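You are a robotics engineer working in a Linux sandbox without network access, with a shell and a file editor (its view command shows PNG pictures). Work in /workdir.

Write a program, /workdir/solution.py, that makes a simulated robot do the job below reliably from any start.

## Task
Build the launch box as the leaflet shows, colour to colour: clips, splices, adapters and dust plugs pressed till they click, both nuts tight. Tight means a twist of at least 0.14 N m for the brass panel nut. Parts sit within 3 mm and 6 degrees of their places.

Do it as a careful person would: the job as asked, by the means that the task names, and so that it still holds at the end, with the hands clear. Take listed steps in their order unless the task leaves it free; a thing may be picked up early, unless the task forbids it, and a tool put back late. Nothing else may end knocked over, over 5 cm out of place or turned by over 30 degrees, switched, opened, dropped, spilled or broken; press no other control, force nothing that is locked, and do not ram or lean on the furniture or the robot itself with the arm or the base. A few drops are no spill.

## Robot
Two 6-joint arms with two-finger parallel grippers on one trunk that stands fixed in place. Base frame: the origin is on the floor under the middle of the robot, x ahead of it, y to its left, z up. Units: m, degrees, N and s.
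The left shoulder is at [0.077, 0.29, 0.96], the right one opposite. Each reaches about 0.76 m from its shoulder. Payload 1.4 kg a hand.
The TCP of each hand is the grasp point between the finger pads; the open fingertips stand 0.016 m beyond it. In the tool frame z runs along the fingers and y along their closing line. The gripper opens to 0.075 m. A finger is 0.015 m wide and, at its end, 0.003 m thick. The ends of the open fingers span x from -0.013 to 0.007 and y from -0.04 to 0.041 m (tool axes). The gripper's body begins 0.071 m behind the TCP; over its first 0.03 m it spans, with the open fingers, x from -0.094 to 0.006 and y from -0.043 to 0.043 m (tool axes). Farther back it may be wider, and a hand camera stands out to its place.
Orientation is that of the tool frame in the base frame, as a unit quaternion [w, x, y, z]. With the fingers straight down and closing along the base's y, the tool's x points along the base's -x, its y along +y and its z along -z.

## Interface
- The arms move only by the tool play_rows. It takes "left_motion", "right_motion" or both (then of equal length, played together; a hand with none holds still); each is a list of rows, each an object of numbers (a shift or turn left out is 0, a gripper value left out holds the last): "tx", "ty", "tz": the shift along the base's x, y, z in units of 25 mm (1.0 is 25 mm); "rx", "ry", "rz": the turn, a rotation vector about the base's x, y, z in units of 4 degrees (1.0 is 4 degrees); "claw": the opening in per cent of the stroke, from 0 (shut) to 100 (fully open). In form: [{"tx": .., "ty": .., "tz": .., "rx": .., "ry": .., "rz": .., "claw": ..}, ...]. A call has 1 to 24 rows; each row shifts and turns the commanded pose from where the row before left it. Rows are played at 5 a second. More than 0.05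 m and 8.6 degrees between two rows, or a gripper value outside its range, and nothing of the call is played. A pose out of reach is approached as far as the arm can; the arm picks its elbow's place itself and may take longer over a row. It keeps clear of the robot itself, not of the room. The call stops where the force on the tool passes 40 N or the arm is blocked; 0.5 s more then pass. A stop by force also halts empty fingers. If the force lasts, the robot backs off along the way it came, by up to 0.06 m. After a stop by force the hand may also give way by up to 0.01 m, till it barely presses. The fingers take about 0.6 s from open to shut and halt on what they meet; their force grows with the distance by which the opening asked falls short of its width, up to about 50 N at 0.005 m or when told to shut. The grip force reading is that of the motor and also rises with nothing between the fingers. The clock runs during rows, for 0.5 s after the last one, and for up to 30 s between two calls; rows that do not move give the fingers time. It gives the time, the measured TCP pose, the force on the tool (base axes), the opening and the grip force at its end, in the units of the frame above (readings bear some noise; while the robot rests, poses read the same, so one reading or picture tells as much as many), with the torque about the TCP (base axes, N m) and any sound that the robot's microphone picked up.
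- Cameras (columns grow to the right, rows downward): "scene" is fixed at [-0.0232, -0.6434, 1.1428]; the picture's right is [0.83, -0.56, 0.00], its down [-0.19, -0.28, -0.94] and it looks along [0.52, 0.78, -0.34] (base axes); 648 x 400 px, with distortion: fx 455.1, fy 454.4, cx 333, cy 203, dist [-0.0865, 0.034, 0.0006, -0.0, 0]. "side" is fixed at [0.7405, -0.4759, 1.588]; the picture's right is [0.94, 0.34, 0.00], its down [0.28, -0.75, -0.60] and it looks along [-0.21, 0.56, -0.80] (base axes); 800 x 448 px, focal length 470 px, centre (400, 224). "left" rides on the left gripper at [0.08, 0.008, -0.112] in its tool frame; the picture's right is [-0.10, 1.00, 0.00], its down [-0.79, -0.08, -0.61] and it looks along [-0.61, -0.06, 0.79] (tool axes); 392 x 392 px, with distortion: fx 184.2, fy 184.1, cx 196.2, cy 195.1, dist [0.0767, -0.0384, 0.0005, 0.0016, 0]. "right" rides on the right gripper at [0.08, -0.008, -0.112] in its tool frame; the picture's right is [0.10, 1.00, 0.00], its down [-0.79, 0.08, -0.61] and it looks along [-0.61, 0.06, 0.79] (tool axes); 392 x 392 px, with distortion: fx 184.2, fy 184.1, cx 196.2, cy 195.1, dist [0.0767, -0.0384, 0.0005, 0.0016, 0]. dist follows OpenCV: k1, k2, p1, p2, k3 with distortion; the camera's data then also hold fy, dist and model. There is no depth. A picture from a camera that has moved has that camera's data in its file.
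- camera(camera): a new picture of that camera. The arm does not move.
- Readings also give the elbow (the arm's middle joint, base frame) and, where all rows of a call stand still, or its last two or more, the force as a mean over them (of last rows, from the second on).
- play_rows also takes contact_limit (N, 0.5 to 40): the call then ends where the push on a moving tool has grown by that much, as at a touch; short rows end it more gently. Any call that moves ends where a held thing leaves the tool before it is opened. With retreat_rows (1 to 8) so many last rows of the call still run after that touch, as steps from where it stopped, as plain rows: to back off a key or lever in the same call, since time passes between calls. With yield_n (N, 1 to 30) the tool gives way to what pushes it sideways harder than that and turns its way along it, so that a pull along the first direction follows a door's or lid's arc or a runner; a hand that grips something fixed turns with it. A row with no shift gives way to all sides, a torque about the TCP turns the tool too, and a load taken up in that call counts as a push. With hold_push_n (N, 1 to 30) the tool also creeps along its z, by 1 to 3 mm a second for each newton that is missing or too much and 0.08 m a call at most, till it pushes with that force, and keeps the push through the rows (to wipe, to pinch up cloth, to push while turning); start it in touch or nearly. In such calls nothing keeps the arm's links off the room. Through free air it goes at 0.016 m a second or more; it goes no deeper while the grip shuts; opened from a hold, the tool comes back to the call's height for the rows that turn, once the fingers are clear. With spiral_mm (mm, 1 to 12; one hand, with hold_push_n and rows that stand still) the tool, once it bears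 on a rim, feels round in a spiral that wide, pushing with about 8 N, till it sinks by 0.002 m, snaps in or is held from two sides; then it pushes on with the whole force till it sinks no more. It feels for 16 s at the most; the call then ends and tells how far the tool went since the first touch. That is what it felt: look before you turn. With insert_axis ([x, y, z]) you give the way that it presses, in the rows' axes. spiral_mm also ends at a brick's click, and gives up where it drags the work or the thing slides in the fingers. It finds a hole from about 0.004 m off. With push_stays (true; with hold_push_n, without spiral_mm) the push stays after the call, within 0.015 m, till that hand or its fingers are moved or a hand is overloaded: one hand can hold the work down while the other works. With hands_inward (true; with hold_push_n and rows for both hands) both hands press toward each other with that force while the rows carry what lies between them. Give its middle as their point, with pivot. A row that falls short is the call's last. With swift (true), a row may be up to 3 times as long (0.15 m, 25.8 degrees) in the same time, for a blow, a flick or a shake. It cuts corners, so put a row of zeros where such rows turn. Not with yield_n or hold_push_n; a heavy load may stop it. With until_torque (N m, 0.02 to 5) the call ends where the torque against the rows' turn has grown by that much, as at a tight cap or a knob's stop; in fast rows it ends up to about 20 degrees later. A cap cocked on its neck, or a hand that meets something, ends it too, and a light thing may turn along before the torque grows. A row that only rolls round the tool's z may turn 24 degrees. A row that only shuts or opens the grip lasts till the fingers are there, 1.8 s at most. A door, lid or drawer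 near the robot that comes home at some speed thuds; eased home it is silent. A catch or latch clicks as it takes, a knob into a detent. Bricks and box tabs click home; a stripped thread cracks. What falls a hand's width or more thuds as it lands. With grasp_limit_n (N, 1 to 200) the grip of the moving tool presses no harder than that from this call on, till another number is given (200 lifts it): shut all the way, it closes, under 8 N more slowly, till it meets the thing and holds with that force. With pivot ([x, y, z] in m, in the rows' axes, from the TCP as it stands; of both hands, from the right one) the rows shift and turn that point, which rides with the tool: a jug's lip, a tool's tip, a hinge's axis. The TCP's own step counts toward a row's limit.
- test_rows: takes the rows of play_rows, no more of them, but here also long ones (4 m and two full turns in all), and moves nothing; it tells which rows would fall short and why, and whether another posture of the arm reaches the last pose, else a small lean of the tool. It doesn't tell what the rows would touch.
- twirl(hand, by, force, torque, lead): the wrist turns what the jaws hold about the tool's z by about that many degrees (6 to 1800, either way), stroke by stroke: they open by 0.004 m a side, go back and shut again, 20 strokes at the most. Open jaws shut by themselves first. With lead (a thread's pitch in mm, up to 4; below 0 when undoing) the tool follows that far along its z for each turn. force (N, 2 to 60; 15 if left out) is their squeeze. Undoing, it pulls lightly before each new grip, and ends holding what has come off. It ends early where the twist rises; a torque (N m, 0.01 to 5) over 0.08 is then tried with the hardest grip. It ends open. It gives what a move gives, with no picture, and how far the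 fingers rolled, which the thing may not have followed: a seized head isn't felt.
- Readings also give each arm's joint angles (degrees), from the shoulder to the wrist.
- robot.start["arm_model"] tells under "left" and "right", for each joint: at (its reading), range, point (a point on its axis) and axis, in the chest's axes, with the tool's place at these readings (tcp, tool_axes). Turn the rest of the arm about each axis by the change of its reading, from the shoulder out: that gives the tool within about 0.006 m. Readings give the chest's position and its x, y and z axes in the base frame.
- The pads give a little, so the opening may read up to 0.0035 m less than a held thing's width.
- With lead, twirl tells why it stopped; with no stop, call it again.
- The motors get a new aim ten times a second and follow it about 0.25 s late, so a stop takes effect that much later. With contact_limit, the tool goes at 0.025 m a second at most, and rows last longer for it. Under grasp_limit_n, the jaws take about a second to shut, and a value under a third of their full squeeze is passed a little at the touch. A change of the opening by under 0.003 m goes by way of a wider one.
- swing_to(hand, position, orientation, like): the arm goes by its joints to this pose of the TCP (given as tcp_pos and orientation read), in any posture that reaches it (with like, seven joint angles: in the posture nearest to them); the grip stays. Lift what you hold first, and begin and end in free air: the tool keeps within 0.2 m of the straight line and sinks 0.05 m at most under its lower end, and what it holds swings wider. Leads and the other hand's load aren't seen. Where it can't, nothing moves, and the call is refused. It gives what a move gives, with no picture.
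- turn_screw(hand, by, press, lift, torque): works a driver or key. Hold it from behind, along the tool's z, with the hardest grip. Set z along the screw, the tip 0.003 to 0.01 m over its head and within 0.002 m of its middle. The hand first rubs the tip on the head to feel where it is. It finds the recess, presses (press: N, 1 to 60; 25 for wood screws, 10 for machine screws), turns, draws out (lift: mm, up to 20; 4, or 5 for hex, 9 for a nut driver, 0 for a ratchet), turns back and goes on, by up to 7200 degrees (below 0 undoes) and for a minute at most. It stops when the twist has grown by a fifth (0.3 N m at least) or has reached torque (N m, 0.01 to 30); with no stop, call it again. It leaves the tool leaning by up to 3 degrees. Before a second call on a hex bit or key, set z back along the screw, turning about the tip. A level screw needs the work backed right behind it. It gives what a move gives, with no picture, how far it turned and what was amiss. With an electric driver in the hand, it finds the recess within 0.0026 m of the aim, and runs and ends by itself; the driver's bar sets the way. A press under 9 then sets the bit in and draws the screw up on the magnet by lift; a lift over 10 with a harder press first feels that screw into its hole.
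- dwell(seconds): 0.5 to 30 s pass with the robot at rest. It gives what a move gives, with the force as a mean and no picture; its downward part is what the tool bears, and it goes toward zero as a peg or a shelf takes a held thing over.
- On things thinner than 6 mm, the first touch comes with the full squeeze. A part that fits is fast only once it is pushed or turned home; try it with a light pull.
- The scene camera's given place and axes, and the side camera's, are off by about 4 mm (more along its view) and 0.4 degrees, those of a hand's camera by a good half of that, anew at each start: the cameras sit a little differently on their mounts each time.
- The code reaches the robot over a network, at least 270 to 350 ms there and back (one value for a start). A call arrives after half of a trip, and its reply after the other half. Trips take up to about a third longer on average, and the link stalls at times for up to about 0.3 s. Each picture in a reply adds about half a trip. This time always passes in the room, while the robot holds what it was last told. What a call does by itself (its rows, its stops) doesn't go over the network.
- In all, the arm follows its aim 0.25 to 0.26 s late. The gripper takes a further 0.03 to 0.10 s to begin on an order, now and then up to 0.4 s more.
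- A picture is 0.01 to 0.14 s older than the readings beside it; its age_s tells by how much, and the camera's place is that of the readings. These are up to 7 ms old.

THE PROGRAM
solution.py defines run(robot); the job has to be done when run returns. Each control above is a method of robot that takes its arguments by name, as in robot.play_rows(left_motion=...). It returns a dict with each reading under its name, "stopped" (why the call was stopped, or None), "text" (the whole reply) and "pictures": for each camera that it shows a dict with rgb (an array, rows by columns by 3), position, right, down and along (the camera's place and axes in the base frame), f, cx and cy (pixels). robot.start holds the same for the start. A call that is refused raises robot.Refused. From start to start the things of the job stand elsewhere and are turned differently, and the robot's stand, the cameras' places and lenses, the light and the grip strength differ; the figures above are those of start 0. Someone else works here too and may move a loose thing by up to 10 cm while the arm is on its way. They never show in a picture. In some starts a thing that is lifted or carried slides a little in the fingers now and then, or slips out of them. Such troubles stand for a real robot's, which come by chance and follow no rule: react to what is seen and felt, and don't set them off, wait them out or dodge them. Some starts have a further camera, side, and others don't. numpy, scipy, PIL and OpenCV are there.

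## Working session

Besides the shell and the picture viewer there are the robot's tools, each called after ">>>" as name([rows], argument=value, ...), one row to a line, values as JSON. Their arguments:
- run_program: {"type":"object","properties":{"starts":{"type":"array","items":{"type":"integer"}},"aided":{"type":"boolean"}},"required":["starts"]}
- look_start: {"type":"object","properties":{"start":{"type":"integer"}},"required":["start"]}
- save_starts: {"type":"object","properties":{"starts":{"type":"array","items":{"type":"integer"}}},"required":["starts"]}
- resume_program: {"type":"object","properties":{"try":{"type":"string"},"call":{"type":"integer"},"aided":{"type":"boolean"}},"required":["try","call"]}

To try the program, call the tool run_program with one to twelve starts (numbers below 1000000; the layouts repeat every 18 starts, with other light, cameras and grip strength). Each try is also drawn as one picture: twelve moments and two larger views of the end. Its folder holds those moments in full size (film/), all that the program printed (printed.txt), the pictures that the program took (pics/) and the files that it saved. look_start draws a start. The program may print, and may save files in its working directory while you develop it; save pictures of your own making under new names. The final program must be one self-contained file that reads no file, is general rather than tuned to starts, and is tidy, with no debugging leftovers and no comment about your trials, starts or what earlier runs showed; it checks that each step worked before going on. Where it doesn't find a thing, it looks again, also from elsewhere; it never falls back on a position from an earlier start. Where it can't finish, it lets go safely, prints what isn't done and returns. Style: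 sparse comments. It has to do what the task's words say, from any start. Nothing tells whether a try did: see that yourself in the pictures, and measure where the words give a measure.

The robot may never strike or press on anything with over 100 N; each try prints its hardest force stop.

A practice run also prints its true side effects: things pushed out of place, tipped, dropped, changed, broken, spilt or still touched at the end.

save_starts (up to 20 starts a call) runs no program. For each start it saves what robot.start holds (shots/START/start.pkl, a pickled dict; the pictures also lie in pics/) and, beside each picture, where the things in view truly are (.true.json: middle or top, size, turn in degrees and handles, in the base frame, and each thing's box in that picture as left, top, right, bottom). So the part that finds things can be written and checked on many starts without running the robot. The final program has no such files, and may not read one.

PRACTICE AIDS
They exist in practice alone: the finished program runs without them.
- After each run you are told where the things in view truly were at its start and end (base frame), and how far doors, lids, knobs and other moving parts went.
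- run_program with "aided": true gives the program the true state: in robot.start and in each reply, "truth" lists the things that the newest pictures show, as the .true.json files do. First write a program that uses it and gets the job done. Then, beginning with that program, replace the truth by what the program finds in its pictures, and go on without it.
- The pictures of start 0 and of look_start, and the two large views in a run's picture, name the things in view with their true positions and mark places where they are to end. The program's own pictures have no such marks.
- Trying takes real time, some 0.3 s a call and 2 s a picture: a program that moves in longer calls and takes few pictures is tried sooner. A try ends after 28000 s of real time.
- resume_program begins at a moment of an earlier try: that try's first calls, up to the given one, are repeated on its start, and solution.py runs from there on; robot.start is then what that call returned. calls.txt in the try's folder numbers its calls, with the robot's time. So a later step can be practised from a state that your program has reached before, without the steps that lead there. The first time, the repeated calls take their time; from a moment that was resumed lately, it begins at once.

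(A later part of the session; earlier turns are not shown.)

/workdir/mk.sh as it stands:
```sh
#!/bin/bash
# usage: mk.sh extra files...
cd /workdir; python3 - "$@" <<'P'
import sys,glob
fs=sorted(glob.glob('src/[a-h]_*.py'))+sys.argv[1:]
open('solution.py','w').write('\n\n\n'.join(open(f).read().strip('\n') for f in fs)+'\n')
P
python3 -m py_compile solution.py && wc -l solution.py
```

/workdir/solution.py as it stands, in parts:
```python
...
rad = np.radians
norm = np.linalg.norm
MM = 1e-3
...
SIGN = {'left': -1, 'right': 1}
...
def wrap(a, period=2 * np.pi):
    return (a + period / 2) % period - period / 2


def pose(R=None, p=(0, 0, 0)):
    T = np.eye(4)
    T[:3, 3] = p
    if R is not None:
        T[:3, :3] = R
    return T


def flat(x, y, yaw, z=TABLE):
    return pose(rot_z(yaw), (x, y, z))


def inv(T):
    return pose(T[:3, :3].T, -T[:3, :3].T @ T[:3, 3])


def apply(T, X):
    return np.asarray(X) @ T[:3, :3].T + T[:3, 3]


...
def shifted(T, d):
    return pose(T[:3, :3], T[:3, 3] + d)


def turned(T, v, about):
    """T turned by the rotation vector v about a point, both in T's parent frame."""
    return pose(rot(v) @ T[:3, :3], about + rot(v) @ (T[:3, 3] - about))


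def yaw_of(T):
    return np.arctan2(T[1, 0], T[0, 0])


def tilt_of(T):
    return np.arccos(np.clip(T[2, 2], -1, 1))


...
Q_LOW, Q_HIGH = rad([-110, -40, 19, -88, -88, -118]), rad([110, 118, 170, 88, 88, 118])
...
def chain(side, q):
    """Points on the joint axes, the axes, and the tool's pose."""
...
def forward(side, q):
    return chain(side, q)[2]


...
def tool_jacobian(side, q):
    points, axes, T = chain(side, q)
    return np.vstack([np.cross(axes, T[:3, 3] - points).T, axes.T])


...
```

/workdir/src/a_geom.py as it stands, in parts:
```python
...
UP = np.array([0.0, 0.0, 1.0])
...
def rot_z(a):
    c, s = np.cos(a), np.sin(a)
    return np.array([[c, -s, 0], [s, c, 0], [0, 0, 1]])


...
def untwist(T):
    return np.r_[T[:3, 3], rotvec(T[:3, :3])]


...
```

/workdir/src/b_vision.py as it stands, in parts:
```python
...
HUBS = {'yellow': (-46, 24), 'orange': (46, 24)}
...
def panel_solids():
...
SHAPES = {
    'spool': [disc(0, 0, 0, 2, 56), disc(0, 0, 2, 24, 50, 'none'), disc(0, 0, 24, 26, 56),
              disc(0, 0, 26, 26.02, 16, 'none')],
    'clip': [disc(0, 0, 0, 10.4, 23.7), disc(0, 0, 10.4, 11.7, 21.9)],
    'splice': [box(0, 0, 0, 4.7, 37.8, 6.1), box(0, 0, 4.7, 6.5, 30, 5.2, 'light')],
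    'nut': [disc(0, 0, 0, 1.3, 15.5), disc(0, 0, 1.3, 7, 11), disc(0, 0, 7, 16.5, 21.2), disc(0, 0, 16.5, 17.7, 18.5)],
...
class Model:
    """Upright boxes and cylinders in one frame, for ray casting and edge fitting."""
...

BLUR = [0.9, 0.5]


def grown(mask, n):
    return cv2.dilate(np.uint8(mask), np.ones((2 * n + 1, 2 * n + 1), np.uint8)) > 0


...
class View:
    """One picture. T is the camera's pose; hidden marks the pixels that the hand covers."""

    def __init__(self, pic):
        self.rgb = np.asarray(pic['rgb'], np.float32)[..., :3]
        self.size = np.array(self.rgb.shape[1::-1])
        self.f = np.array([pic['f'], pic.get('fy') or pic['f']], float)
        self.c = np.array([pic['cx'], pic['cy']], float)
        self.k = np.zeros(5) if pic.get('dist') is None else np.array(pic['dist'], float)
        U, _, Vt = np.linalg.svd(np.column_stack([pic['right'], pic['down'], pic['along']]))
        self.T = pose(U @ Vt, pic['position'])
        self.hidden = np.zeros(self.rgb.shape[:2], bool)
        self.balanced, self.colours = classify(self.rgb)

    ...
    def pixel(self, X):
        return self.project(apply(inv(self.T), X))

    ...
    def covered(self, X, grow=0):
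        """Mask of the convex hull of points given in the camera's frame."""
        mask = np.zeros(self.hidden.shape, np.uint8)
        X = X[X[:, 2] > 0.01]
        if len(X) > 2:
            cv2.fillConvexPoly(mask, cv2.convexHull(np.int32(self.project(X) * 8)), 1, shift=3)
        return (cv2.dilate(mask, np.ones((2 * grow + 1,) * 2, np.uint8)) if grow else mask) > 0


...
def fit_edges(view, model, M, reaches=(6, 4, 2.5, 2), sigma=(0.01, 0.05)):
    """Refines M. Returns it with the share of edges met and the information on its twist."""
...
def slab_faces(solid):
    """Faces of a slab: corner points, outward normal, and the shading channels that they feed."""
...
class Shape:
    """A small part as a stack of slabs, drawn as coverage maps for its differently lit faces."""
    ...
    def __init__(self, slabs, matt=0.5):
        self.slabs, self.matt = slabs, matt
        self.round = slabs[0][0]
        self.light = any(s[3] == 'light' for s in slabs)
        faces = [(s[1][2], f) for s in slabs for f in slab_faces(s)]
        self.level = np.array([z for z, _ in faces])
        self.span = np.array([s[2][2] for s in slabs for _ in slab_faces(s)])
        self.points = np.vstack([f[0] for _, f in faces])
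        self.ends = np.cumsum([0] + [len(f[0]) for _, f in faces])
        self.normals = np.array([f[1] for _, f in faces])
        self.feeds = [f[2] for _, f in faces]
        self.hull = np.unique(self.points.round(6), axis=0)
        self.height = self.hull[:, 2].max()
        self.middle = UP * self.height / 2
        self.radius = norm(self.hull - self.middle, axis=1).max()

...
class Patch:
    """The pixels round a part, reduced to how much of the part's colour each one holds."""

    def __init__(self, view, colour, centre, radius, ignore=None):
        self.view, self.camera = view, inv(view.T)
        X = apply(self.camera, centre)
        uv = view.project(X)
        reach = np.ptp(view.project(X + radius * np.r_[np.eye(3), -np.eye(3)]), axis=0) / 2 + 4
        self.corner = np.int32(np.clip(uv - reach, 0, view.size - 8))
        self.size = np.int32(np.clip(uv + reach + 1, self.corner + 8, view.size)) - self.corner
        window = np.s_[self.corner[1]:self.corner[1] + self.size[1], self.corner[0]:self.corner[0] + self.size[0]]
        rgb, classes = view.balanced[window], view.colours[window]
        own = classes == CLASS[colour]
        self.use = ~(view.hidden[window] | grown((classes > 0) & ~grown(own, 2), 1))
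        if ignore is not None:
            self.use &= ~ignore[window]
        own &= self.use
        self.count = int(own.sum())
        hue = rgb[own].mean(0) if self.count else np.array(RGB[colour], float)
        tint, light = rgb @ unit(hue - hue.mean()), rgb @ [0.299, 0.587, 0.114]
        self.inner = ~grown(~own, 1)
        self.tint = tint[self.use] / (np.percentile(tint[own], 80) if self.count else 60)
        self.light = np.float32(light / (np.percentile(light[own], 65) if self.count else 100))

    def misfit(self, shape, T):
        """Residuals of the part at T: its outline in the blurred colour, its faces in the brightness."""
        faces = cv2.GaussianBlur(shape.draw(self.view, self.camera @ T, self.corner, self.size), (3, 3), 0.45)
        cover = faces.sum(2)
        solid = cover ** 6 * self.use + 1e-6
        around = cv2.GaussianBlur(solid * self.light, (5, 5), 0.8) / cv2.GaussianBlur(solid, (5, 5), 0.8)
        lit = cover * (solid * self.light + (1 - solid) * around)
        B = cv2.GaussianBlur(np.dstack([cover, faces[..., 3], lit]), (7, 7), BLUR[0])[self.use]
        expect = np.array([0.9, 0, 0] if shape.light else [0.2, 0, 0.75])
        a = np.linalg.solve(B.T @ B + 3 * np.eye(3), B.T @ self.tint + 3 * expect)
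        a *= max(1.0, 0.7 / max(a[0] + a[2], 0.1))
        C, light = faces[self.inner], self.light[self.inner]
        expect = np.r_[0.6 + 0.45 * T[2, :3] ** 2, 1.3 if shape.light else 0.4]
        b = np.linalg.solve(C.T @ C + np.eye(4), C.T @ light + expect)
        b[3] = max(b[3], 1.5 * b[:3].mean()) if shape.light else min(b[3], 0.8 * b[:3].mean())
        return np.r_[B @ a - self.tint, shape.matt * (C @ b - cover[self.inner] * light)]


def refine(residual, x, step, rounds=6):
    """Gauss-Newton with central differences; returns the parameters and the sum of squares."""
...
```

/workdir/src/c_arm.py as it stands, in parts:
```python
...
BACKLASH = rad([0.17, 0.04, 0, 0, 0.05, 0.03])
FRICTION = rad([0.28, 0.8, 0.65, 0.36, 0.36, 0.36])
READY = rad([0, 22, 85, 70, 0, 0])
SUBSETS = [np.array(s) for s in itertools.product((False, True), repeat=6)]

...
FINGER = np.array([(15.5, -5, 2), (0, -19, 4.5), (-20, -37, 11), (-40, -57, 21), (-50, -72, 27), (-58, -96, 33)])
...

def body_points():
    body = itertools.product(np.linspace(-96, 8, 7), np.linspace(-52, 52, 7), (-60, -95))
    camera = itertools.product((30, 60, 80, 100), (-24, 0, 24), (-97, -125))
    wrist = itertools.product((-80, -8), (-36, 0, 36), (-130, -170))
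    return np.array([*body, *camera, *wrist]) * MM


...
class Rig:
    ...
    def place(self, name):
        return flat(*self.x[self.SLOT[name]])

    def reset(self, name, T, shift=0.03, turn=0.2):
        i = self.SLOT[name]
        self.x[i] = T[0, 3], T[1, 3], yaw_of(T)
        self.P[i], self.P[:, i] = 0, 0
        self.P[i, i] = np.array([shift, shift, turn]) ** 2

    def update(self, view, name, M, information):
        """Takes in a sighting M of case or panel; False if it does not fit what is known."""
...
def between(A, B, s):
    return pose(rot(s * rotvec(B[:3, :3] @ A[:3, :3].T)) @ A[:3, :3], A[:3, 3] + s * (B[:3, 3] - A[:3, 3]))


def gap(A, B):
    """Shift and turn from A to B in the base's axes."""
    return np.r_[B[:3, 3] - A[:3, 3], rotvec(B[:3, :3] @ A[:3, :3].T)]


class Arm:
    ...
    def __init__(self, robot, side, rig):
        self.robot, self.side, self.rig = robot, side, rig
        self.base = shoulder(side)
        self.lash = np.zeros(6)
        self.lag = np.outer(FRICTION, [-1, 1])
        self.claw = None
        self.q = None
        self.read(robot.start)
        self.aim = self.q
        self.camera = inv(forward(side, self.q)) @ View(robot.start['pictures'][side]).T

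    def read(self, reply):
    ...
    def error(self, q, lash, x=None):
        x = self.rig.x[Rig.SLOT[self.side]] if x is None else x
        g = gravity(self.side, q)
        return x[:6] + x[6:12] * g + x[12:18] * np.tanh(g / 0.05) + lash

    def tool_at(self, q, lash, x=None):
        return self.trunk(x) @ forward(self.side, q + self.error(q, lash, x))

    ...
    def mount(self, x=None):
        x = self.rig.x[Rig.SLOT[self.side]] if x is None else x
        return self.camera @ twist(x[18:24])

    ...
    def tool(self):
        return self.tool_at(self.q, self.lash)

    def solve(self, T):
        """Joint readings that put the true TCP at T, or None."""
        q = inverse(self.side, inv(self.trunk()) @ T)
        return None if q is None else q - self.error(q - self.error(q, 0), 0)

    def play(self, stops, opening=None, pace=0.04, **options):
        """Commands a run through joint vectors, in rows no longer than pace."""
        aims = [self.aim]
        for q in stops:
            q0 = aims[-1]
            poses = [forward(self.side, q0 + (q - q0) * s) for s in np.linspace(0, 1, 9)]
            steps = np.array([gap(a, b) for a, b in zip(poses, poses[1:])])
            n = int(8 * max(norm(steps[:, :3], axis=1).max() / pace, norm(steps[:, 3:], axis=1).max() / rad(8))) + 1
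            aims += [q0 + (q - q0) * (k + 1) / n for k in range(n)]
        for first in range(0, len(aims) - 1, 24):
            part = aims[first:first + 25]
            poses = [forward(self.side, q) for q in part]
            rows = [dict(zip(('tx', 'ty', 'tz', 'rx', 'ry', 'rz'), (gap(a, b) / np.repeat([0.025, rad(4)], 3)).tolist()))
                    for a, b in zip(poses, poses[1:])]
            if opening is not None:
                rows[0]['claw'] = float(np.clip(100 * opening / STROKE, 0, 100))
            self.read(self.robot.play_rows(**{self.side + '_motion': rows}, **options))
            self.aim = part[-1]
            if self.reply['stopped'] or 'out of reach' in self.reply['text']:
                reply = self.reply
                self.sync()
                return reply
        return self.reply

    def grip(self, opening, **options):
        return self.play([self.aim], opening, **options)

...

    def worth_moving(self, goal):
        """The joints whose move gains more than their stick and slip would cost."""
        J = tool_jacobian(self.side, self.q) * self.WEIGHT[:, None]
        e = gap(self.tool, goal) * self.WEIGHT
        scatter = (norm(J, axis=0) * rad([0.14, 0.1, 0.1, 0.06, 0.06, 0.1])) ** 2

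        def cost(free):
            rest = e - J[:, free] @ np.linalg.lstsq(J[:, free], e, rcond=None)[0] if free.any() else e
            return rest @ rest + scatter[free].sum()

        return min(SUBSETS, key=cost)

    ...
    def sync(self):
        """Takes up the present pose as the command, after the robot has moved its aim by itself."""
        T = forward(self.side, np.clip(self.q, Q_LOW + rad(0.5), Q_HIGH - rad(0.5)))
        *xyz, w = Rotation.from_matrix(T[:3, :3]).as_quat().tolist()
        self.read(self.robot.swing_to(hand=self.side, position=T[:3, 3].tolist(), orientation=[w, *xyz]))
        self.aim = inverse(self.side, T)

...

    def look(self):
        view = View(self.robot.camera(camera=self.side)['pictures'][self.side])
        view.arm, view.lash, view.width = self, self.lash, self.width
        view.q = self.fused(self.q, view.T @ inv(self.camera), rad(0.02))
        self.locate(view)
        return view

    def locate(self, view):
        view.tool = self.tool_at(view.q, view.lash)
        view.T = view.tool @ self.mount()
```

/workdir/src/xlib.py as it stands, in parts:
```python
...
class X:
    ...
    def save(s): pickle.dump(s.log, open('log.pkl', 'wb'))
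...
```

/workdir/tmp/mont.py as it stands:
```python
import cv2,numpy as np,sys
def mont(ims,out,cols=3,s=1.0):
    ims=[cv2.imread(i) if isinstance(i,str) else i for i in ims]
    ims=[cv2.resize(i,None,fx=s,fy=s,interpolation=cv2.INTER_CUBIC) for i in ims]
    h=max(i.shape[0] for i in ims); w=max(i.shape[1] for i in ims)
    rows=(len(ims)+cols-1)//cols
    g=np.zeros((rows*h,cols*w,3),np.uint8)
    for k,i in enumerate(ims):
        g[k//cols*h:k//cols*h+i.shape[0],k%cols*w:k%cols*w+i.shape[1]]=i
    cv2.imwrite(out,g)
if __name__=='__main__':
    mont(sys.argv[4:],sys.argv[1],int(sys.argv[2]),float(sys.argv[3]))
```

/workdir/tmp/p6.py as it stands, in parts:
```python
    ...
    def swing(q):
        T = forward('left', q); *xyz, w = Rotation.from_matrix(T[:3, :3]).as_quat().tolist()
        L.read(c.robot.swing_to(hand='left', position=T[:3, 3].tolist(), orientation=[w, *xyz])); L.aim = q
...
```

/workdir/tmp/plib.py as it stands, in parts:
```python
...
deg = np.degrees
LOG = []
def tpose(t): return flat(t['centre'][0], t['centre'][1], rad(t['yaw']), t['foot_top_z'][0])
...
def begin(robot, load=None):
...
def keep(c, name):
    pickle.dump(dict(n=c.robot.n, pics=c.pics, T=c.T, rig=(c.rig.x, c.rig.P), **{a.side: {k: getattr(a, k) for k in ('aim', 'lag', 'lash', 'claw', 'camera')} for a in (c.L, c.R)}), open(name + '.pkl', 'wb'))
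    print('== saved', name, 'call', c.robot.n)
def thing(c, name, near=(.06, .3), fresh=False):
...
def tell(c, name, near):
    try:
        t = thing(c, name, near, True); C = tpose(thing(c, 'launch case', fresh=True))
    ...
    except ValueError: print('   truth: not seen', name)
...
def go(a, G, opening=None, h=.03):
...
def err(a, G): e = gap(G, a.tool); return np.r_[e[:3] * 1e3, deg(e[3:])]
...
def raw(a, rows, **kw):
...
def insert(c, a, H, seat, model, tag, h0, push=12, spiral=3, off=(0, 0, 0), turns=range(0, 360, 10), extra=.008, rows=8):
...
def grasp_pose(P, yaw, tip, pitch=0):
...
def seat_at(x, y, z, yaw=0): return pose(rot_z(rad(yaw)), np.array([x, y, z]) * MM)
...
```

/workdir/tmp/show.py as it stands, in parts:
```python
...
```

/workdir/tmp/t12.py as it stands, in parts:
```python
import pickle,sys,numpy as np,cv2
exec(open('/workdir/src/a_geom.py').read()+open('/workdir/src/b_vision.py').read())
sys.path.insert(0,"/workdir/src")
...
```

```bash
cd /workdir; python3 - <<'P'
s=open('src/b_vision.py').read()
s=s.replace('''        self.hidden = np.zeros(self.rgb.shape[:2], bool)
        self.balanced''','''        self.hand = self.hidden = np.zeros(self.rgb.shape[:2], bool)
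        self.balanced''')
s=s.replace('''    """One picture. T is the camera's pose; hidden marks the pixels that the hand covers."""''','''    """One picture. T is the camera's pose; hand marks the gripper, hidden all that edge fits skip."""''')
s=s.replace("return (cv2.dilate(mask, np.ones((2 * grow + 1,) * 2, np.uint8)) if grow else mask) > 0","return grown(mask, grow)")
s=s.replace('''centre, radius, ignore=None):''','''centre, radius, screened=None, alike=None):
        """The part may be covered where screened, and other things of its colour may show where alike."""''')
s=s.replace('''        self.use = ~(view.hidden[window] | grown((classes > 0) & ~grown(own, 2), 1))
        if ignore is not None:
            self.use &= ~ignore[window]
        own &= self.use
''','''        self.use = ~grown((classes > 0) & ~grown(own, 2), 1)
        screened = (view.hand if screened is None else view.hand | screened)[window]
        alike = np.zeros_like(own) if alike is None else alike[window]
        own &= self.use & ~alike
        self.floor, self.ceiling = np.where(alike, 0, -9)[self.use], np.where(screened, 0, 9)[self.use]
        self.clear = ~(screened | alike)[self.use]
''')
s=s.replace("self.inner = ~grown(~own, 1)","self.inner = ~(grown(~own, 1) | screened)")
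s=s.replace("        a = np.linalg.solve(B.T @ B + 3 * np.eye(3), B.T @ self.tint + 3 * expect)","        a = np.linalg.solve(B.T * self.clear @ B + 3 * np.eye(3), B.T * self.clear @ self.tint + 3 * expect)")
s=s.replace("return np.r_[B @ a - self.tint, shape.matt * (C @ b - cover[self.inner] * light)]","return np.r_[np.clip(B @ a - self.tint, self.floor, self.ceiling), shape.matt * (C @ b - cover[self.inner] * light)]")
s=s.replace("BLUR = [0.9, 0.5]\n","").replace("BLUR[0]","1.15")
s=s.replace("self.span = np.array([s[2][2] for s in slabs for _ in slab_faces(s)])","self.span = np.array([s[2][2] + (s[2][2] < 1e-4) * 2 * MM for s in slabs for _ in slab_faces(s)])")
s+='''

SHAPE = {kind: Shape(slabs, 0.05 if kind == 'nut' else 0.4) for kind, slabs in SHAPES.items()}


def fit_part(shape, patches, T, freedom, spread, rounds=6):
    """Fits a part's pose. Each row of freedom is a shift and a turn about its middle, with its spread."""
    middle, freedom, spread = apply(T, shape.middle), np.asarray(freedom, float), np.asarray(spread, float)

    def at(x):
        v = x @ freedom
        return shifted(turned(T, v[3:], middle), v[:3])

    def residual(x):
        return np.concatenate([p.misfit(shape, at(x)) for p in patches] + [0.3 * x / spread])

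    step = np.where(norm(freedom[:, :3], axis=1) > 0, 0.35 * MM, rad(2.5))
    x, cost = refine(residual, np.zeros(len(step)), step, rounds)
    return at(x), cost / max(1, sum(p.count for p in patches))
'''
open('src/b_vision.py','w').write(s)

s=open('src/c_arm.py').read()
i=s.index("    def worth_moving("); j=s.index("    def look(self):")
s=s[:i]+'''    def swing(self, aim):
        """Sets the joints' aims exactly, which rows do not."""
        aim, e = np.clip(aim, Q_LOW + rad(0.3), Q_HIGH - rad(0.3)), SIGN[self.side]
        T, a = forward(self.side, aim), np.degrees(aim).tolist()
        *xyz, w = Rotation.from_matrix(T[:3, :3]).as_quat().tolist()
        self.read(self.robot.swing_to(hand=self.side, position=T[:3, 3].tolist(), orientation=[w, *xyz],
                                      like=[e * a[0], a[1], 0.0, a[2], a[3], 90 + e * a[4], e * a[5]]))
        self.aim = aim

    def relax(self):
        """Commands the arm to where it is, so that no joint is about to slip."""
        self.swing(self.q + self.lag.mean(1))

    def levers(self, grip=np.eye(4)):
        points, axes, T = chain(self.side, self.q + self.error(self.q, 0))
        return np.vstack([np.cross(axes, (T @ grip)[:3, 3] - points).T, axes.T])

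    def correction(self, goal, grip=np.eye(4), weight=WEIGHT, joints=range(6), later=()):
        """The joint turns that gain more than their stick and slip would cost, and the present miss.

        Joints in later are left for a later move but count as free."""
        J, e = self.levers(grip) * weight[:, None], gap(self.tool @ grip, goal) * weight
        scatter = (norm(J, axis=0) * SCATTER) ** 2
        options = []
        for n in range(len(joints) + 1):
            for free in map(list, itertools.combinations(joints, n)):
                dq = np.zeros(6)
                dq[free + list(later)] = np.linalg.lstsq(J[:, free + list(later)], e, rcond=1e-4)[0]
                rest = e - J @ dq
                beyond = np.maximum(Q_LOW - self.q - dq, self.q + dq - Q_HIGH) + rad(1.5)
                dq[list(later)] = 0
                options.append((rest @ rest + scatter[free].sum() + 1e4 * (beyond[free] > 0).sum(), dq, rest))
        return min(options, key=lambda o: o[0])[1], options[0][2] / weight

    def lead(self, way):
        return way * np.maximum(way * np.where(way > 0, self.lag[:, 1], self.lag[:, 0]), way * (self.aim - self.q))

    def learn(self, way, before):
        for j in np.flatnonzero(way * (self.q - before) > rad(0.05)):
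            seen = way[j] * np.clip(way[j] * (self.aim[j] - self.q[j]), 0.2 * FRICTION[j], 1.8 * FRICTION[j])
            self.lag[j, int(way[j] > 0)] += 0.3 * (seen - self.lag[j, int(way[j] > 0)])

    def nudge(self, dq, free_air=True):
        """Turns joints by dq, allowing for friction and backlash; the others keep their aim."""
        way, before = np.sign(dq), self.q
        self.swing(np.where(way, self.q + dq + self.lash + way * BACKLASH + self.lead(way), self.aim))
        if free_air:
            self.learn(way, before)

    def dip(self, depth, grip=np.eye(4), free_air=False):
        """Lowers or lifts by the shoulder alone, along an arc that is known beforehand."""
        self.nudge(np.eye(6)[1] * -depth / self.levers(grip)[2, 1], free_air)

    def glide(self, goal, pace=0.012, opening=None, **options):
        """A straight move in which each joint's command leads by its friction."""
        start, before = self.tool, self.q
        d = gap(start, goal)
        n = int(max(norm(d[:3]) / pace, norm(d[3:]) / rad(300 * pace))) + 1
        q, aims = before, []
        way = np.sign(self.correction(goal)[0]) if norm(d[:3]) < 0.03 else np.ones(6)
        free = way != 0
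        for k in range(n):
            T, last = between(start, goal, (k + 1) / n), q
            for _ in range(4):
                J = tool_jacobian(self.side, q) * self.WEIGHT[:, None] * free
                e = gap(self.tool_at(q, np.where(free, -BACKLASH * way, self.lash)), T) * self.WEIGHT
                step = np.linalg.lstsq(J, e, rcond=1e-4)[0]
                q = np.clip(q + step / max(1, abs(step).max() / 0.1), Q_LOW + rad(1), Q_HIGH - rad(1))
                way = np.where(q > last, 1, -1) * free
            lead = np.where(way > 0, self.lag[:, 1], self.lag[:, 0])
            if k == 0:
                aims.append(np.where(free, before + 0.8 * lead, self.aim))
            aims.append(np.where(free, np.clip(q + lead, Q_LOW, Q_HIGH), self.aim))
        if not self.play(aims, opening, **options)['stopped']:
            self.learn(way, before)

    def settle(self, goal, grip=np.eye(4), weight=WEIGHT, tolerance=1.0, tries=5, **joints):
        """Nudges until the weighted miss is within tolerance; returns that miss."""
        for left in range(tries, -1, -1):
            dq, miss = self.correction(goal, grip, weight, **joints)
            if not left or norm(miss * weight) < tolerance or not dq.any():
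                return miss
            self.nudge(dq)

'''+s[j:]
s=s.replace('''        view.T = view.tool @ self.mount()''','''        view.T = view.tool @ self.mount()
        camera = inv(self.mount())
        view.hand = view.hidden = grown(np.any([view.covered(apply(camera, X)) for X in hand_pieces(view.width)], 0), 2)''')
s=s.replace('''def body_points():''','''def hand_pieces(width):
    """The corners of the convex pieces that the hand's own camera sees of it."""
    rings = [np.array([(x, width / MM / 2 + y, z) for x in (back, 6) for y in (0, thick)]) for z, back, thick in FINGER]
    body = np.array(list(itertools.product((-96, 8), (-52, 52), (-56, -100))))
    return [np.r_[a, b] * [1, e, 1] * MM for a, b in zip(rings, rings[1:]) for e in (-1, 1)] + [body * MM]


def body_points():''')
s=s.replace("SUBSETS = [np.array(s) for s in itertools.product((False, True), repeat=6)]","SCATTER = rad([0.025, 0.09, 0.11, 0.07, 0.07, 0.03])")
s=s.replace("                self.sync()\n","                self.relax()\n")
s=s.replace("self.lag = np.outer(FRICTION, [-1, 1])","self.lag = FRICTION[:, None] * [-1, 1] - rad([0, 0.2, 0, 0.05, 0, 0])[:, None]")
s=s.replace("FRICTION = rad([0.28, 0.8, 0.65, 0.36, 0.36, 0.36])","FRICTION = rad([0.26, 0.85, 0.55, 0.42, 0.35, 0.45])")
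open('src/c_arm.py','w').write(s)
P
./mk.sh; cat > tmp/held.py <<'P'
import pickle,sys,cv2,numpy as np,time
sys.path.insert(0,'/workdir/tmp'); sys.path.insert(0,'/workdir')
from mont import mont
from solution import *
np.set_printoptions(precision=2,suppress=True,linewidth=200)
L=pickle.load(open('/workdir/runs/015_start12/log.pkl','rb')); E=np.eye(6); ims=[]
def mk(l):
    v=View(l['pic']); v.T=l['T']; cam=inv(l['T'])@l['tool']
    v.hand=grown(np.any([v.covered(apply(cam,X)) for X in hand_pieces(l['width'])],0),2); return v
for i,name,kind,col in((11,'blue panel','adapter','blue'),(22,'blue panel','adapter','blue'),(31,'green dust','plug','green'),(51,'nut','nut','brass'),(62,'nut','nut','brass'),(71,'clip','clip','red'),(91,'splice','splice','purple')):
    sh=SHAPE[kind]
    for k in (i-2,i-1,i,i+1):
        l=L[k]; v=mk(l); t0=time.time()
        if k<=i:
            t=min((t for t in l['truth'] if name in t['name']),key=lambda t:norm(np.array(t['centre'])-l['tool'][:3,3])); T=flat(*t['centre'][:2],rad(t['yaw']))
        elif 'held' in l['tag']: T=l['tool']@H
        else: continue
        pa=Patch(v,col,apply(T,sh.middle),sh.radius+.003)
        F,c=fit_part(sh,[pa],T,E[[0,1,5]],[.01,.01,1]); dt=time.time()-t0; Z,cz=fit_part(sh,[pa],F,E[[0,1,2,5]],[.01,.01,.01,1]); A,ca=fit_part(sh,[pa],Z,E,[.01,.01,.01,1,1,1])
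        H=inv(l['tool'])@F
        print('%-8s%-6s'%(kind,l['tag'][:5]),(F-T)[:2,3]*1e3,'yaw %5.1f'%np.degrees(wrap(yaw_of(F)-yaw_of(T))),'cost %.3f'%c,'| z free %5.2f'%((Z-F)[2,3]*1e3),'| tilt %.1f'%np.degrees(tilt_of(A)),'| in hand',H[:3,3]*1e3,'%.2fs'%dt)
        if k==i:
            im=cv2.resize(np.ascontiguousarray(l['pic']['rgb'][140:210,160:230,::-1]),None,fx=4,fy=4,interpolation=cv2.INTER_CUBIC)
            for c in cv2.findContours(cv2.resize(np.uint8(v.hand[140:210,160:230]),None,fx=4,fy=4,interpolation=0),1,1)[0]: cv2.drawContours(im,[c],0,(0,255,255),1)
            for u in v.pixel(apply(F,sh.hull)): cv2.circle(im,tuple(np.int32((u-[160,140]+.5)*4)),1,(255,255,255),-1)
            ims.append(im)
mont(ims,'/workdir/tmp/a.png',7)
P
python3 tmp/held.py
```

```text
885 solution.py
adapter hover  [-1.07  0.26] yaw  -0.4 cost 0.009 | z free -5.18 | tilt 3.8 | in hand [ 2.79  3.62 75.72] 0.01s
adapter open   [-0.79  0.38] yaw  -0.3 cost 0.012 | z free -5.20 | tilt 2.1 | in hand [ 0.79 -0.45 29.86] 0.01s
adapter shut   [-0.43  0.27] yaw  -2.0 cost 0.010 | z free -5.70 | tilt 2.0 | in hand [ 0.82 -0.64 28.75] 0.01s
adapter held   [-0.03  0.13] yaw   0.1 cost 0.011 | z free -6.43 | tilt 1.2 | in hand [ 0.74 -0.53 28.75] 0.01s
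adapter hover  [-1.49  0.61] yaw   0.1 cost 0.010 | z free -6.17 | tilt 3.5 | in hand [ 5.27  3.08 72.27] 0.02s
adapter open   [-1.51  0.74] yaw  -0.4 cost 0.008 | z free -2.51 | tilt 1.7 | in hand [ 0.1   0.33 21.25] 0.01s
adapter shut   [-0.85  1.31] yaw  -2.5 cost 0.005 | z free -2.11 | tilt 2.0 | in hand [-0.08 -0.36 20.83] 0.02s
adapter held   [-10.97   2.44] yaw   0.5 cost 0.132 | z free -1.02 | tilt 53.5 | in hand [ 6.05 -1.37 11.46] 0.02s
plug    hover  [-0.88  0.88] yaw   0.5 cost 0.004 | z free -3.45 | tilt 0.8 | in hand [ 0.77  2.   70.07] 0.01s
plug    open   [-0.47  0.59] yaw  -0.1 cost 0.006 | z free -2.06 | tilt 0.6 | in hand [-0.66  0.28 26.  ] 0.01s
plug    shut   [-1.31  0.58] yaw  -0.1 cost 0.001 | z free  0.00 | tilt 0.0 | in hand [ 0.71 -0.45 25.68] 0.02s
plug    held   [0.1  0.08] yaw  -0.8 cost 0.001 | z free  0.00 | tilt 0.7 | in hand [ 0.6  -0.4  25.68] 0.01s
nut     hover  [-1.18  1.31] yaw  -6.7 cost 0.004 | z free -6.03 | tilt 7.7 | in hand [ 5.16  1.78 68.15] 0.01s
nut     open   [-0.78  1.03] yaw  30.9 cost 0.011 | z free -4.42 | tilt 6.5 | in hand [-0.91  0.28 22.55] 0.03s
nut     shut   [-0.89  0.3 ] yaw  -3.3 cost 0.013 | z free -2.14 | tilt 4.9 | in hand [-0.73 -0.69 22.35] 0.02s
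nut     held   [-0.05  0.02] yaw   6.1 cost 0.014 | z free -3.31 | tilt 6.2 | in hand [-0.68 -0.67 22.36] 0.01s
nut     hover  [-0.59  0.43] yaw  19.5 cost 0.005 | z free -7.00 | tilt 0.0 | in hand [ 4.6   2.65 69.4 ] 0.02s
nut     open   [-0.52  0.63] yaw   0.5 cost 0.008 | z free -3.78 | tilt 7.6 | in hand [ 1.03  0.43 24.9 ] 0.03s
nut     shut   [-0.54  0.12] yaw   2.2 cost 0.014 | z free -2.34 | tilt 4.9 | in hand [-0.83 -0.49 21.09] 0.02s
nut     held   [ 6.16 -1.69] yaw  -1.1 cost 0.067 | z free -0.10 | tilt 50.4 | in hand [-4.38 -0.31 26.4 ] 0.02s
clip    hover  [-0.42  0.38] yaw   5.6 cost 0.004 | z free -1.75 | tilt 7.9 | in hand [ 5.58 -1.67 63.8 ] 0.01s
clip    open   [-0.22 -0.14] yaw   1.4 cost 0.010 | z free -2.95 | tilt 12.4 | in hand [ 0.8   0.36 18.11] 0.02s
clip    shut   [0.29 0.76] yaw  10.3 cost 0.014 | z free -2.19 | tilt 12.5 | in hand [ 0.66 -0.38 14.91] 0.03s
clip    held   [-0.15  0.02] yaw   0.3 cost 0.012 | z free -2.58 | tilt 9.9 | in hand [ 0.81 -0.36 14.91] 0.01s
splice  hover  [-0.72  1.71] yaw  -0.1 cost 0.004 | z free -2.25 | tilt 1.6 | in hand [ 1.84 -5.21 63.1 ] 0.01s
splice  open   [-1.68  2.7 ] yaw   0.2 cost 0.017 | z free -3.34 | tilt 3.7 | in hand [ 1.66 -1.05 16.61] 0.02s
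splice  shut   [0.19 1.64] yaw   0.5 cost 0.014 | z free -3.08 | tilt 2.0 | in hand [ 0.93 -0.19 15.52] 0.03s
splice  held   [-0.07  0.08] yaw   0.2 cost 0.062 | z free -0.95 | tilt 4.5 | in hand [ 1.04 -0.18 15.52] 0.01s
```

View /workdir/tmp/a.png

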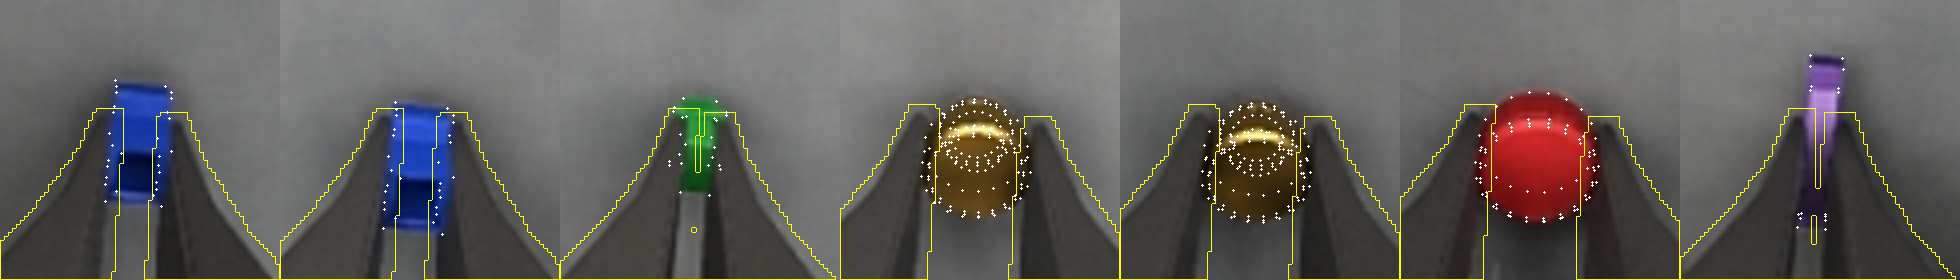

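```bash
cd /workdir; cat > tmp/q.py <<'P'
E6 = np.eye(6)
def W(pos, tilt, yaw, z=None): return 1 / np.r_[pos * MM, pos * MM, (z or pos) * MM, rad(tilt), rad(tilt), rad(yaw)]
def shot(a, tag):
    v = a.look()
    LOG.append(dict(kind='cam', tag=tag, h=a.side, pic=a.robot.pic, truth=a.robot.truth, T=v.T, tool=v.tool, q=v.q, aim=a.aim, lash=v.lash, width=a.width, n=a.robot.n)); return v
def tight(v):
    cam = inv(v.T) @ v.tool
    v.hand = np.any([v.covered(apply(cam, X)) for X in hand_pieces(v.width + .0015)], 0)
def down_to(a, G, grip=np.eye(4), weight=None):
    weight = W(.6, 1.5, 1.5) if weight is None else weight
    a.glide(shifted(G @ inv(grip), UP * .007)); m0 = a.correction(G, grip, weight, (), (1,))[1]
    m = a.settle(G, grip, weight, 1.2, 3, joints=(0, 3, 4, 5), later=(1,)); h = (a.tool @ grip)[2, 3] - G[2, 3]
    for k in range(3):
        d = (a.tool @ grip)[2, 3] - G[2, 3]
        if d < .0009: break
        a.dip(d - .0002, grip, True)
    print('   down: first miss', m0[:2] * 1e3, 'gap %.1f' % (h * 1e3), 'dips', k, 'end', gap(G, a.tool @ grip) * np.repeat([1e3, 57.3], 3))
def take(c, a, name, kind, colour, near, yaw, tip, opening, force=35, pitch=0):
    sh = SHAPE[kind]; P = tpose(thing(c, name, near))
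    for k in range(2):
        G = grasp_pose(P, yaw(P), tip, pitch); go(a, G, opening, .04); v = shot(a, 'hover'); P0, P = P, tpose(thing(c, name, P[:2, 3], True))
        if norm(P[:3, 3] - P0[:3, 3]) < .005: break
    P, cost = fit_part(sh, [Patch(v, colour, apply(P, sh.middle), sh.radius + .003)], P, E6[[0, 1, 5]], [.01, .01, .2])
    G = grasp_pose(P, yaw(P), tip, pitch); down_to(a, G); a.relax(); a.grip(0, grasp_limit_n=force)
    v = shot(a, 'shut'); tight(v)
    y = a.tool[:3, 1]; d = 0 if sh.round else wrap(np.arctan2(y[1], y[0]) - yaw_of(P), np.pi / 2); P = P @ pose(rot_z(d))
    P, cost = fit_part(sh, [Patch(v, colour, apply(P, sh.middle), sh.radius + .003)], P, E6[:2], [.005, .005]); H = inv(v.tool) @ P
    print('took', name, err(a, G), 'w %.1f' % (a.width * 1e3), 'in hand', H[:3, 3] * 1e3, 'cost %.3f' % cost)
    a.glide(shifted(a.tool, UP * .04)); return H
def see_seat(c, a, model, held, tag, name='case'):
    v = shot(a, tag)
    for X in held: v.hidden = v.hidden | v.covered(apply(inv(v.T) @ v.tool, X), 2)
    for X in c.seated: v.hidden = v.hidden | v.covered(apply(inv(v.T) @ c.rig.place('case'), X), 3)
    M, sc, Hs = fit_edges(v, model, inv(v.T) @ c.rig.place(name), (6, 4, 2.5, 2), (.004, .02)); LOG[-1].update(M=M, sc=sc); F = v.T @ M
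    print('   %s score %.2f' % (tag, sc), gap(c.rig.place(name), F) * np.repeat([1e3, 57.3], 3)); c.rig.reset(name, F, .001, .01); return F
def peck(c, a, H, hull, seat, model, offsets, tag, weight, depth=.005):
    """seat: the part's pose in the case when its foot touches the entrance"""
    G = c.rig.place('case') @ seat; go(a, G @ inv(H), None, .025); held = [apply(H, hull)]
    G = see_seat(c, a, model, held, tag) @ seat; a.glide(shifted(G @ inv(H), UP * .007))
    for off in offsets:
        S = seat @ pose(p=np.r_[off, 0] * MM)
        for k in range(3):
            if k or off is offsets[0]: F = see_seat(c, a, model, held, tag)
            m0 = a.correction(F @ S, H, weight, (), (1,))[1]
            if k and norm(m0 * weight) < 1.3: break
            m = a.settle(F @ S, H, weight, 1.0, 3, joints=(0, 3, 4, 5), later=(1,))
        h = (a.tool @ H)[2, 3] - (F @ S)[2, 3]; a.dip(h + depth, H); e = untwist(inv(F @ seat) @ a.tool @ H) * np.repeat([1e3, 57.3], 3)
        print(tag, 'off', off, 'looks', k, 'gap %.1f' % (h * 1e3), 'end', e, 'F', a.force); shot(a, tag + ' touch')
        if e[2] < -2.3: return F
        a.dip(e[2] * MM - .004, H, True)
def press(a, F, seat, H, push, rows=10, **kw):
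    r = raw(a, [{}] * rows, hold_push_n=push, **kw); print('   press', push, untwist(inv(F @ seat) @ a.tool @ H) * np.repeat([1e3, 57.3], 3), a.force, 'w %.1f' % (a.width * 1e3)); return 'snap' in r['text']
def let_go(a, extra=.008):
    a.relax(); a.grip(min(a.width + extra, .075)); a.glide(shifted(a.tool, UP * .04)); shot(a, 'left')
def resume(robot, path):
    c = begin(robot, path); c.L.lag = FRICTION[:, None] * [-1, 1] - rad([0, 0.2, 0, 0.05, 0, 0])[:, None]; c.L.relax()
    c.seated = [apply(seat_at(*xy, 4), SHAPE['spool'].hull) for xy in HUBS.values()]; c.panel = Model(panel_solids()); return c
P
cat > tmp/p8.py <<'P'
def run(robot):
    c = resume(robot, '/workdir/runs/010_start15/spools.pkl'); L, rig = c.L, c.rig
    try:
        P = tpose(thing(c, 'port panel'))
        def grasp(P, ends, pitch): return grasp_pose(P @ seat_at(0, 14, 0), wrap(yaw_of(P) + ends * np.pi / 2 - .3, np.pi) + .3, .012, rad(pitch))
        for k in range(2):
            G = grasp(P, 1, 27); go(L, G, .075, .05); shot(L, 'panel hover'); P = tpose(thing(c, 'port panel', fresh=True))
        rig.reset('panel', P); P = see_seat(c, L, c.panel, [], 'panel', 'panel'); G = grasp(P, 1, 27); L.glide(shifted(G, UP * .025)); L.settle(shifted(G, UP * .025)); down_to(L, G); L.relax(); shot(L, 'panel open'); L.grip(0, grasp_limit_n=45)
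        P = see_seat(c, L, c.panel, [], 'panel shut', 'panel'); H = inv(L.tool) @ P; print('width', L.width); f0 = L.force
        L.glide(shifted(L.tool, UP * .04)); print('lifted', err(L, shifted(G, UP * .04)), L.force, deg(L.aim - L.q)); shot(L, 'panel up')
        to = flat(.42, .47, rad(45)); G = to @ inv(H); go(L, G, None, .03); down_to(L, to, H); L.dip(.002, H); let_go(L, .02); tell(c, 'port panel', (0, 0))
        P = tpose(thing(c, 'port panel', fresh=True)); G = grasp(P, 0, 0); go(L, G, .035, .05); rig.reset('panel', P); P = see_seat(c, L, c.panel, [], 'panel', 'panel')
        G = grasp(P, 0, 0); down_to(L, G); L.relax(); L.grip(0, grasp_limit_n=45); print('width', L.width)
        P = see_seat(c, L, c.panel, [], 'panel shut', 'panel'); H = inv(L.tool) @ P
        L.glide(shifted(L.tool, UP * .07)); v = shot(L, 'panel up'); M, sc, _ = fit_edges(v, c.panel, inv(v.T) @ v.tool @ H); H2 = inv(v.tool) @ v.T @ M
        print('held', sc, untwist(inv(H) @ H2) * np.repeat([1e3, 57.3], 3), L.force, deg(L.aim - L.q)); H = H2; c.H = H; np.save('H.npy', H); keep(c, 'panelup')
        hull = np.array(list(itertools.product((-.099, .099), (-.064, .064), (0, .002)))); seat = seat_at(0, 0, 58)
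        F = peck(c, L, H, hull, seat, c.case, [(0, 2.), (0, 1.), (0, 0), (.7, 0), (-.7, 0), (0, -1)], 'panel', W(.3, .7, .25), .007)
        if F is not None: press(L, F, seat, H, 5)
        let_go(L, .015); tell(c, 'port panel', (0, 0)); keep(c, 'panel')
    finally:
        pickle.dump(LOG, open('log.pkl', 'wb'))
P
./mk.sh tmp/plib.py tmp/q.py tmp/p8.py; sed -n 70,75p runs/010_start15/calls.txt; python3 -c "
import pickle; print(pickle.load(open('runs/010_start15/spools.pkl','rb'))['n'])"
```

```text
1095 solution.py
70 138.1 s swing_to
71 139.3 s play_rows
72 141.0 s play_rows
73 141.4 s camera
74 144.6 s play_rows
75 145.0 s camera
73
```

>>> resume_program(try="runs/010_start15", call=73, aided=true)

```text
start 15: the program ran to its end; ended at 224 s after 62 calls; force stops 0; side effects: none; picture: runs/017_start15/film.png
truly, at the start (base frame, m): launch case middle [0.505, 0.21, 0.769], turned -90.0 degrees; yellow launch spool middle [0.364, 0.502, 0.753], turned 94.0 degrees; orange launch spool middle [0.427, 0.421, 0.753], turned -104.0 degrees; port panel middle [0.583, 0.519, 0.754], turned 86.0 degrees; hub clip middle [0.612, 0.353, 0.746], turned 66.0 degrees; hub clip middle [0.628, 0.209, 0.746], turned 122.0 degrees; mechanical splice middle [0.319, 0.253, 0.743], turned -99.0 degrees; mechanical splice middle [0.402, 0.301, 0.743], turned 118.0 degrees; brass panel nut middle [0.663, -0.111, 0.749], turned 24.0 degrees; brass panel nut middle [0.611, 0.102, 0.749], turned -66.0 degrees; blue panel adapter middle [0.394, -0.157, 0.753], turned -127.0 degrees; blue dust plug middle [0.618, 0.295, 0.75], turned 28.0 degrees; green panel adapter middle [0.37, 0.232, 0.753], turned -18.0 degrees; green dust plug middle [0.372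, -0.055, 0.75], turned 126.0 degrees; beige panel adapter middle [0.5, -0.031, 0.759], turned 1.0 degrees; beige dust plug middle [0.567, 0.368, 0.75], turned -141.0 degrees
truly, at the end (base frame, m): launch case middle [0.505, 0.21, 0.769], turned -90.0 degrees; yellow launch spool middle [0.529, 0.256, 0.757], turned -50.0 degrees; orange launch spool middle [0.529, 0.164, 0.757], turned -119.0 degrees; port panel middle [0.506, 0.21, 0.804], turned -90.0 degrees; hub clip middle [0.612, 0.353, 0.746], turned 66.0 degrees; hub clip middle [0.628, 0.209, 0.746], turned 122.0 degrees; mechanical splice middle [0.319, 0.253, 0.743], turned -99.0 degrees; mechanical splice middle [0.402, 0.301, 0.743], turned 118.0 degrees; brass panel nut middle [0.663, -0.111, 0.749], turned 24.0 degrees; brass panel nut middle [0.611, 0.102, 0.749], turned -66.0 degrees; blue panel adapter middle [0.394, -0.157, 0.753], turned -127.0 degrees; blue dust plug middle [0.618, 0.295, 0.75], turned 28.0 degrees; green panel adapter middle [0.37, 0.232, 0.753], turned -18.0 degrees; green dust plug middle [0.372, -0.055, 0.75], turned 126.0 degrees; beige panel adapter middle [0.5, -0.031, 0.759], turned 1.0 degrees; beige dust plug middle [0.567, 0.368, 0.75], turned -141.0 degrees
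   slack 49.6 45.6
   slack 49.6 45.6
   panel score 0.87 [ 1.3  -0.03  0.26  0.09  0.03 -0.12]
   down: first miss [1.75 1.96] gap 5.6 dips 1 end [-0.15  0.16 -2.54 -0.04  0.49 -0.33]
   panel shut score 0.80 [ 0.42  0.33  0.54  0.1  -0.06  0.18]
width 0.0658
lifted [ -7.79  -3.25 -13.71  -0.91   2.39  -0.27] [-1.4 -0.1 -4.4] [-0.25 -1.85 -1.28 -0.21 -0.27 -0.35]
   slack 42.0 42.0
   down: first miss [5.2 0. ] gap 0.4 dips 0 end [ 0.9  -0.25  0.44  0.46  0.09  0.24]
   truth port panel in case [-259.  -86.   14.] foot 0 yaw 45.0 tilt 0 case [505. 210.] -90.0 {}
   slack 45.9 37.2
   panel score 0.86 [ 0.58  0.58 -0.49  0.17 -0.63  0.2 ]
   down: first miss [2.55 1.17] gap 3.5 dips 2 end [-1.23 -0.76  0.21  0.1   0.31 -0.34]
width 0.0135
   panel shut score 0.86 [ 0.29  0.49 -0.32  0.17 -0.58 -0.02]
held 0.8430232558139535 [-0.29 -0.11 -0.1   0.05 -0.02  0.05] [-4.6 -2.8 -3.4] [ 0.12 -1.6  -0.65  0.48  0.45 -0.31]
== saved panelup call 116
   slack 28.2 23.5
   panel score 0.00 [ 0. -0.  0. -0.  0. -0.]
   panel score 0.92 [-1.37  0.08 -2.43 -0.2  -0.17  0.06]
   panel score 0.97 [ 1.83 -1.16 -1.93  0.1   0.15  0.05]
   panel score 0.95 [ 0.18 -0.38 -1.52 -0.14  0.19 -0.03]
panel off (0, 2.0) looks 2 gap -2.1 end [-1.49  0.25 -6.25 -0.09 -0.08  0.01] F [-4.3  0.3  0.6]
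   press 5 [-1.41  0.57 -7.14 -0.07 -0.09  0.01] [-2.2  0.2  5.8] w 13.5
   truth port panel in case [ 0.  1. 64.] foot 50 yaw -90.0 tilt 0 case [505. 210.] -90.0 {}
== saved panel call 135
```

```bash
cd /workdir; python3 tmp/show.py 017_start15 "panel,left" 4 1.2 2,3,6,7,8,9,10,13,14,15,16,17 2>&1 | tail -1 || true; python3 -c "
import pickle
print([(i,l['tag']) for i,l in enumerate(pickle.load(open('runs/017_start15/log.pkl','rb')))])"
```

```text
IndexError: list index out of range
[(0, 'panel hover'), (1, 'panel hover'), (2, 'panel'), (3, 'panel open'), (4, 'panel shut'), (5, 'panel up'), (6, 'left'), (7, 'panel'), (8, 'panel shut'), (9, 'panel up'), (10, 'panel'), (11, 'panel'), (12, 'panel'), (13, 'panel'), (14, 'panel touch'), (15, 'left')]
```

```bash
cd /workdir; python3 tmp/show.py 017_start15 "panel,left" 4 1.15 2,4,7,9,10,11,14,15
```

```text
(no output)
```

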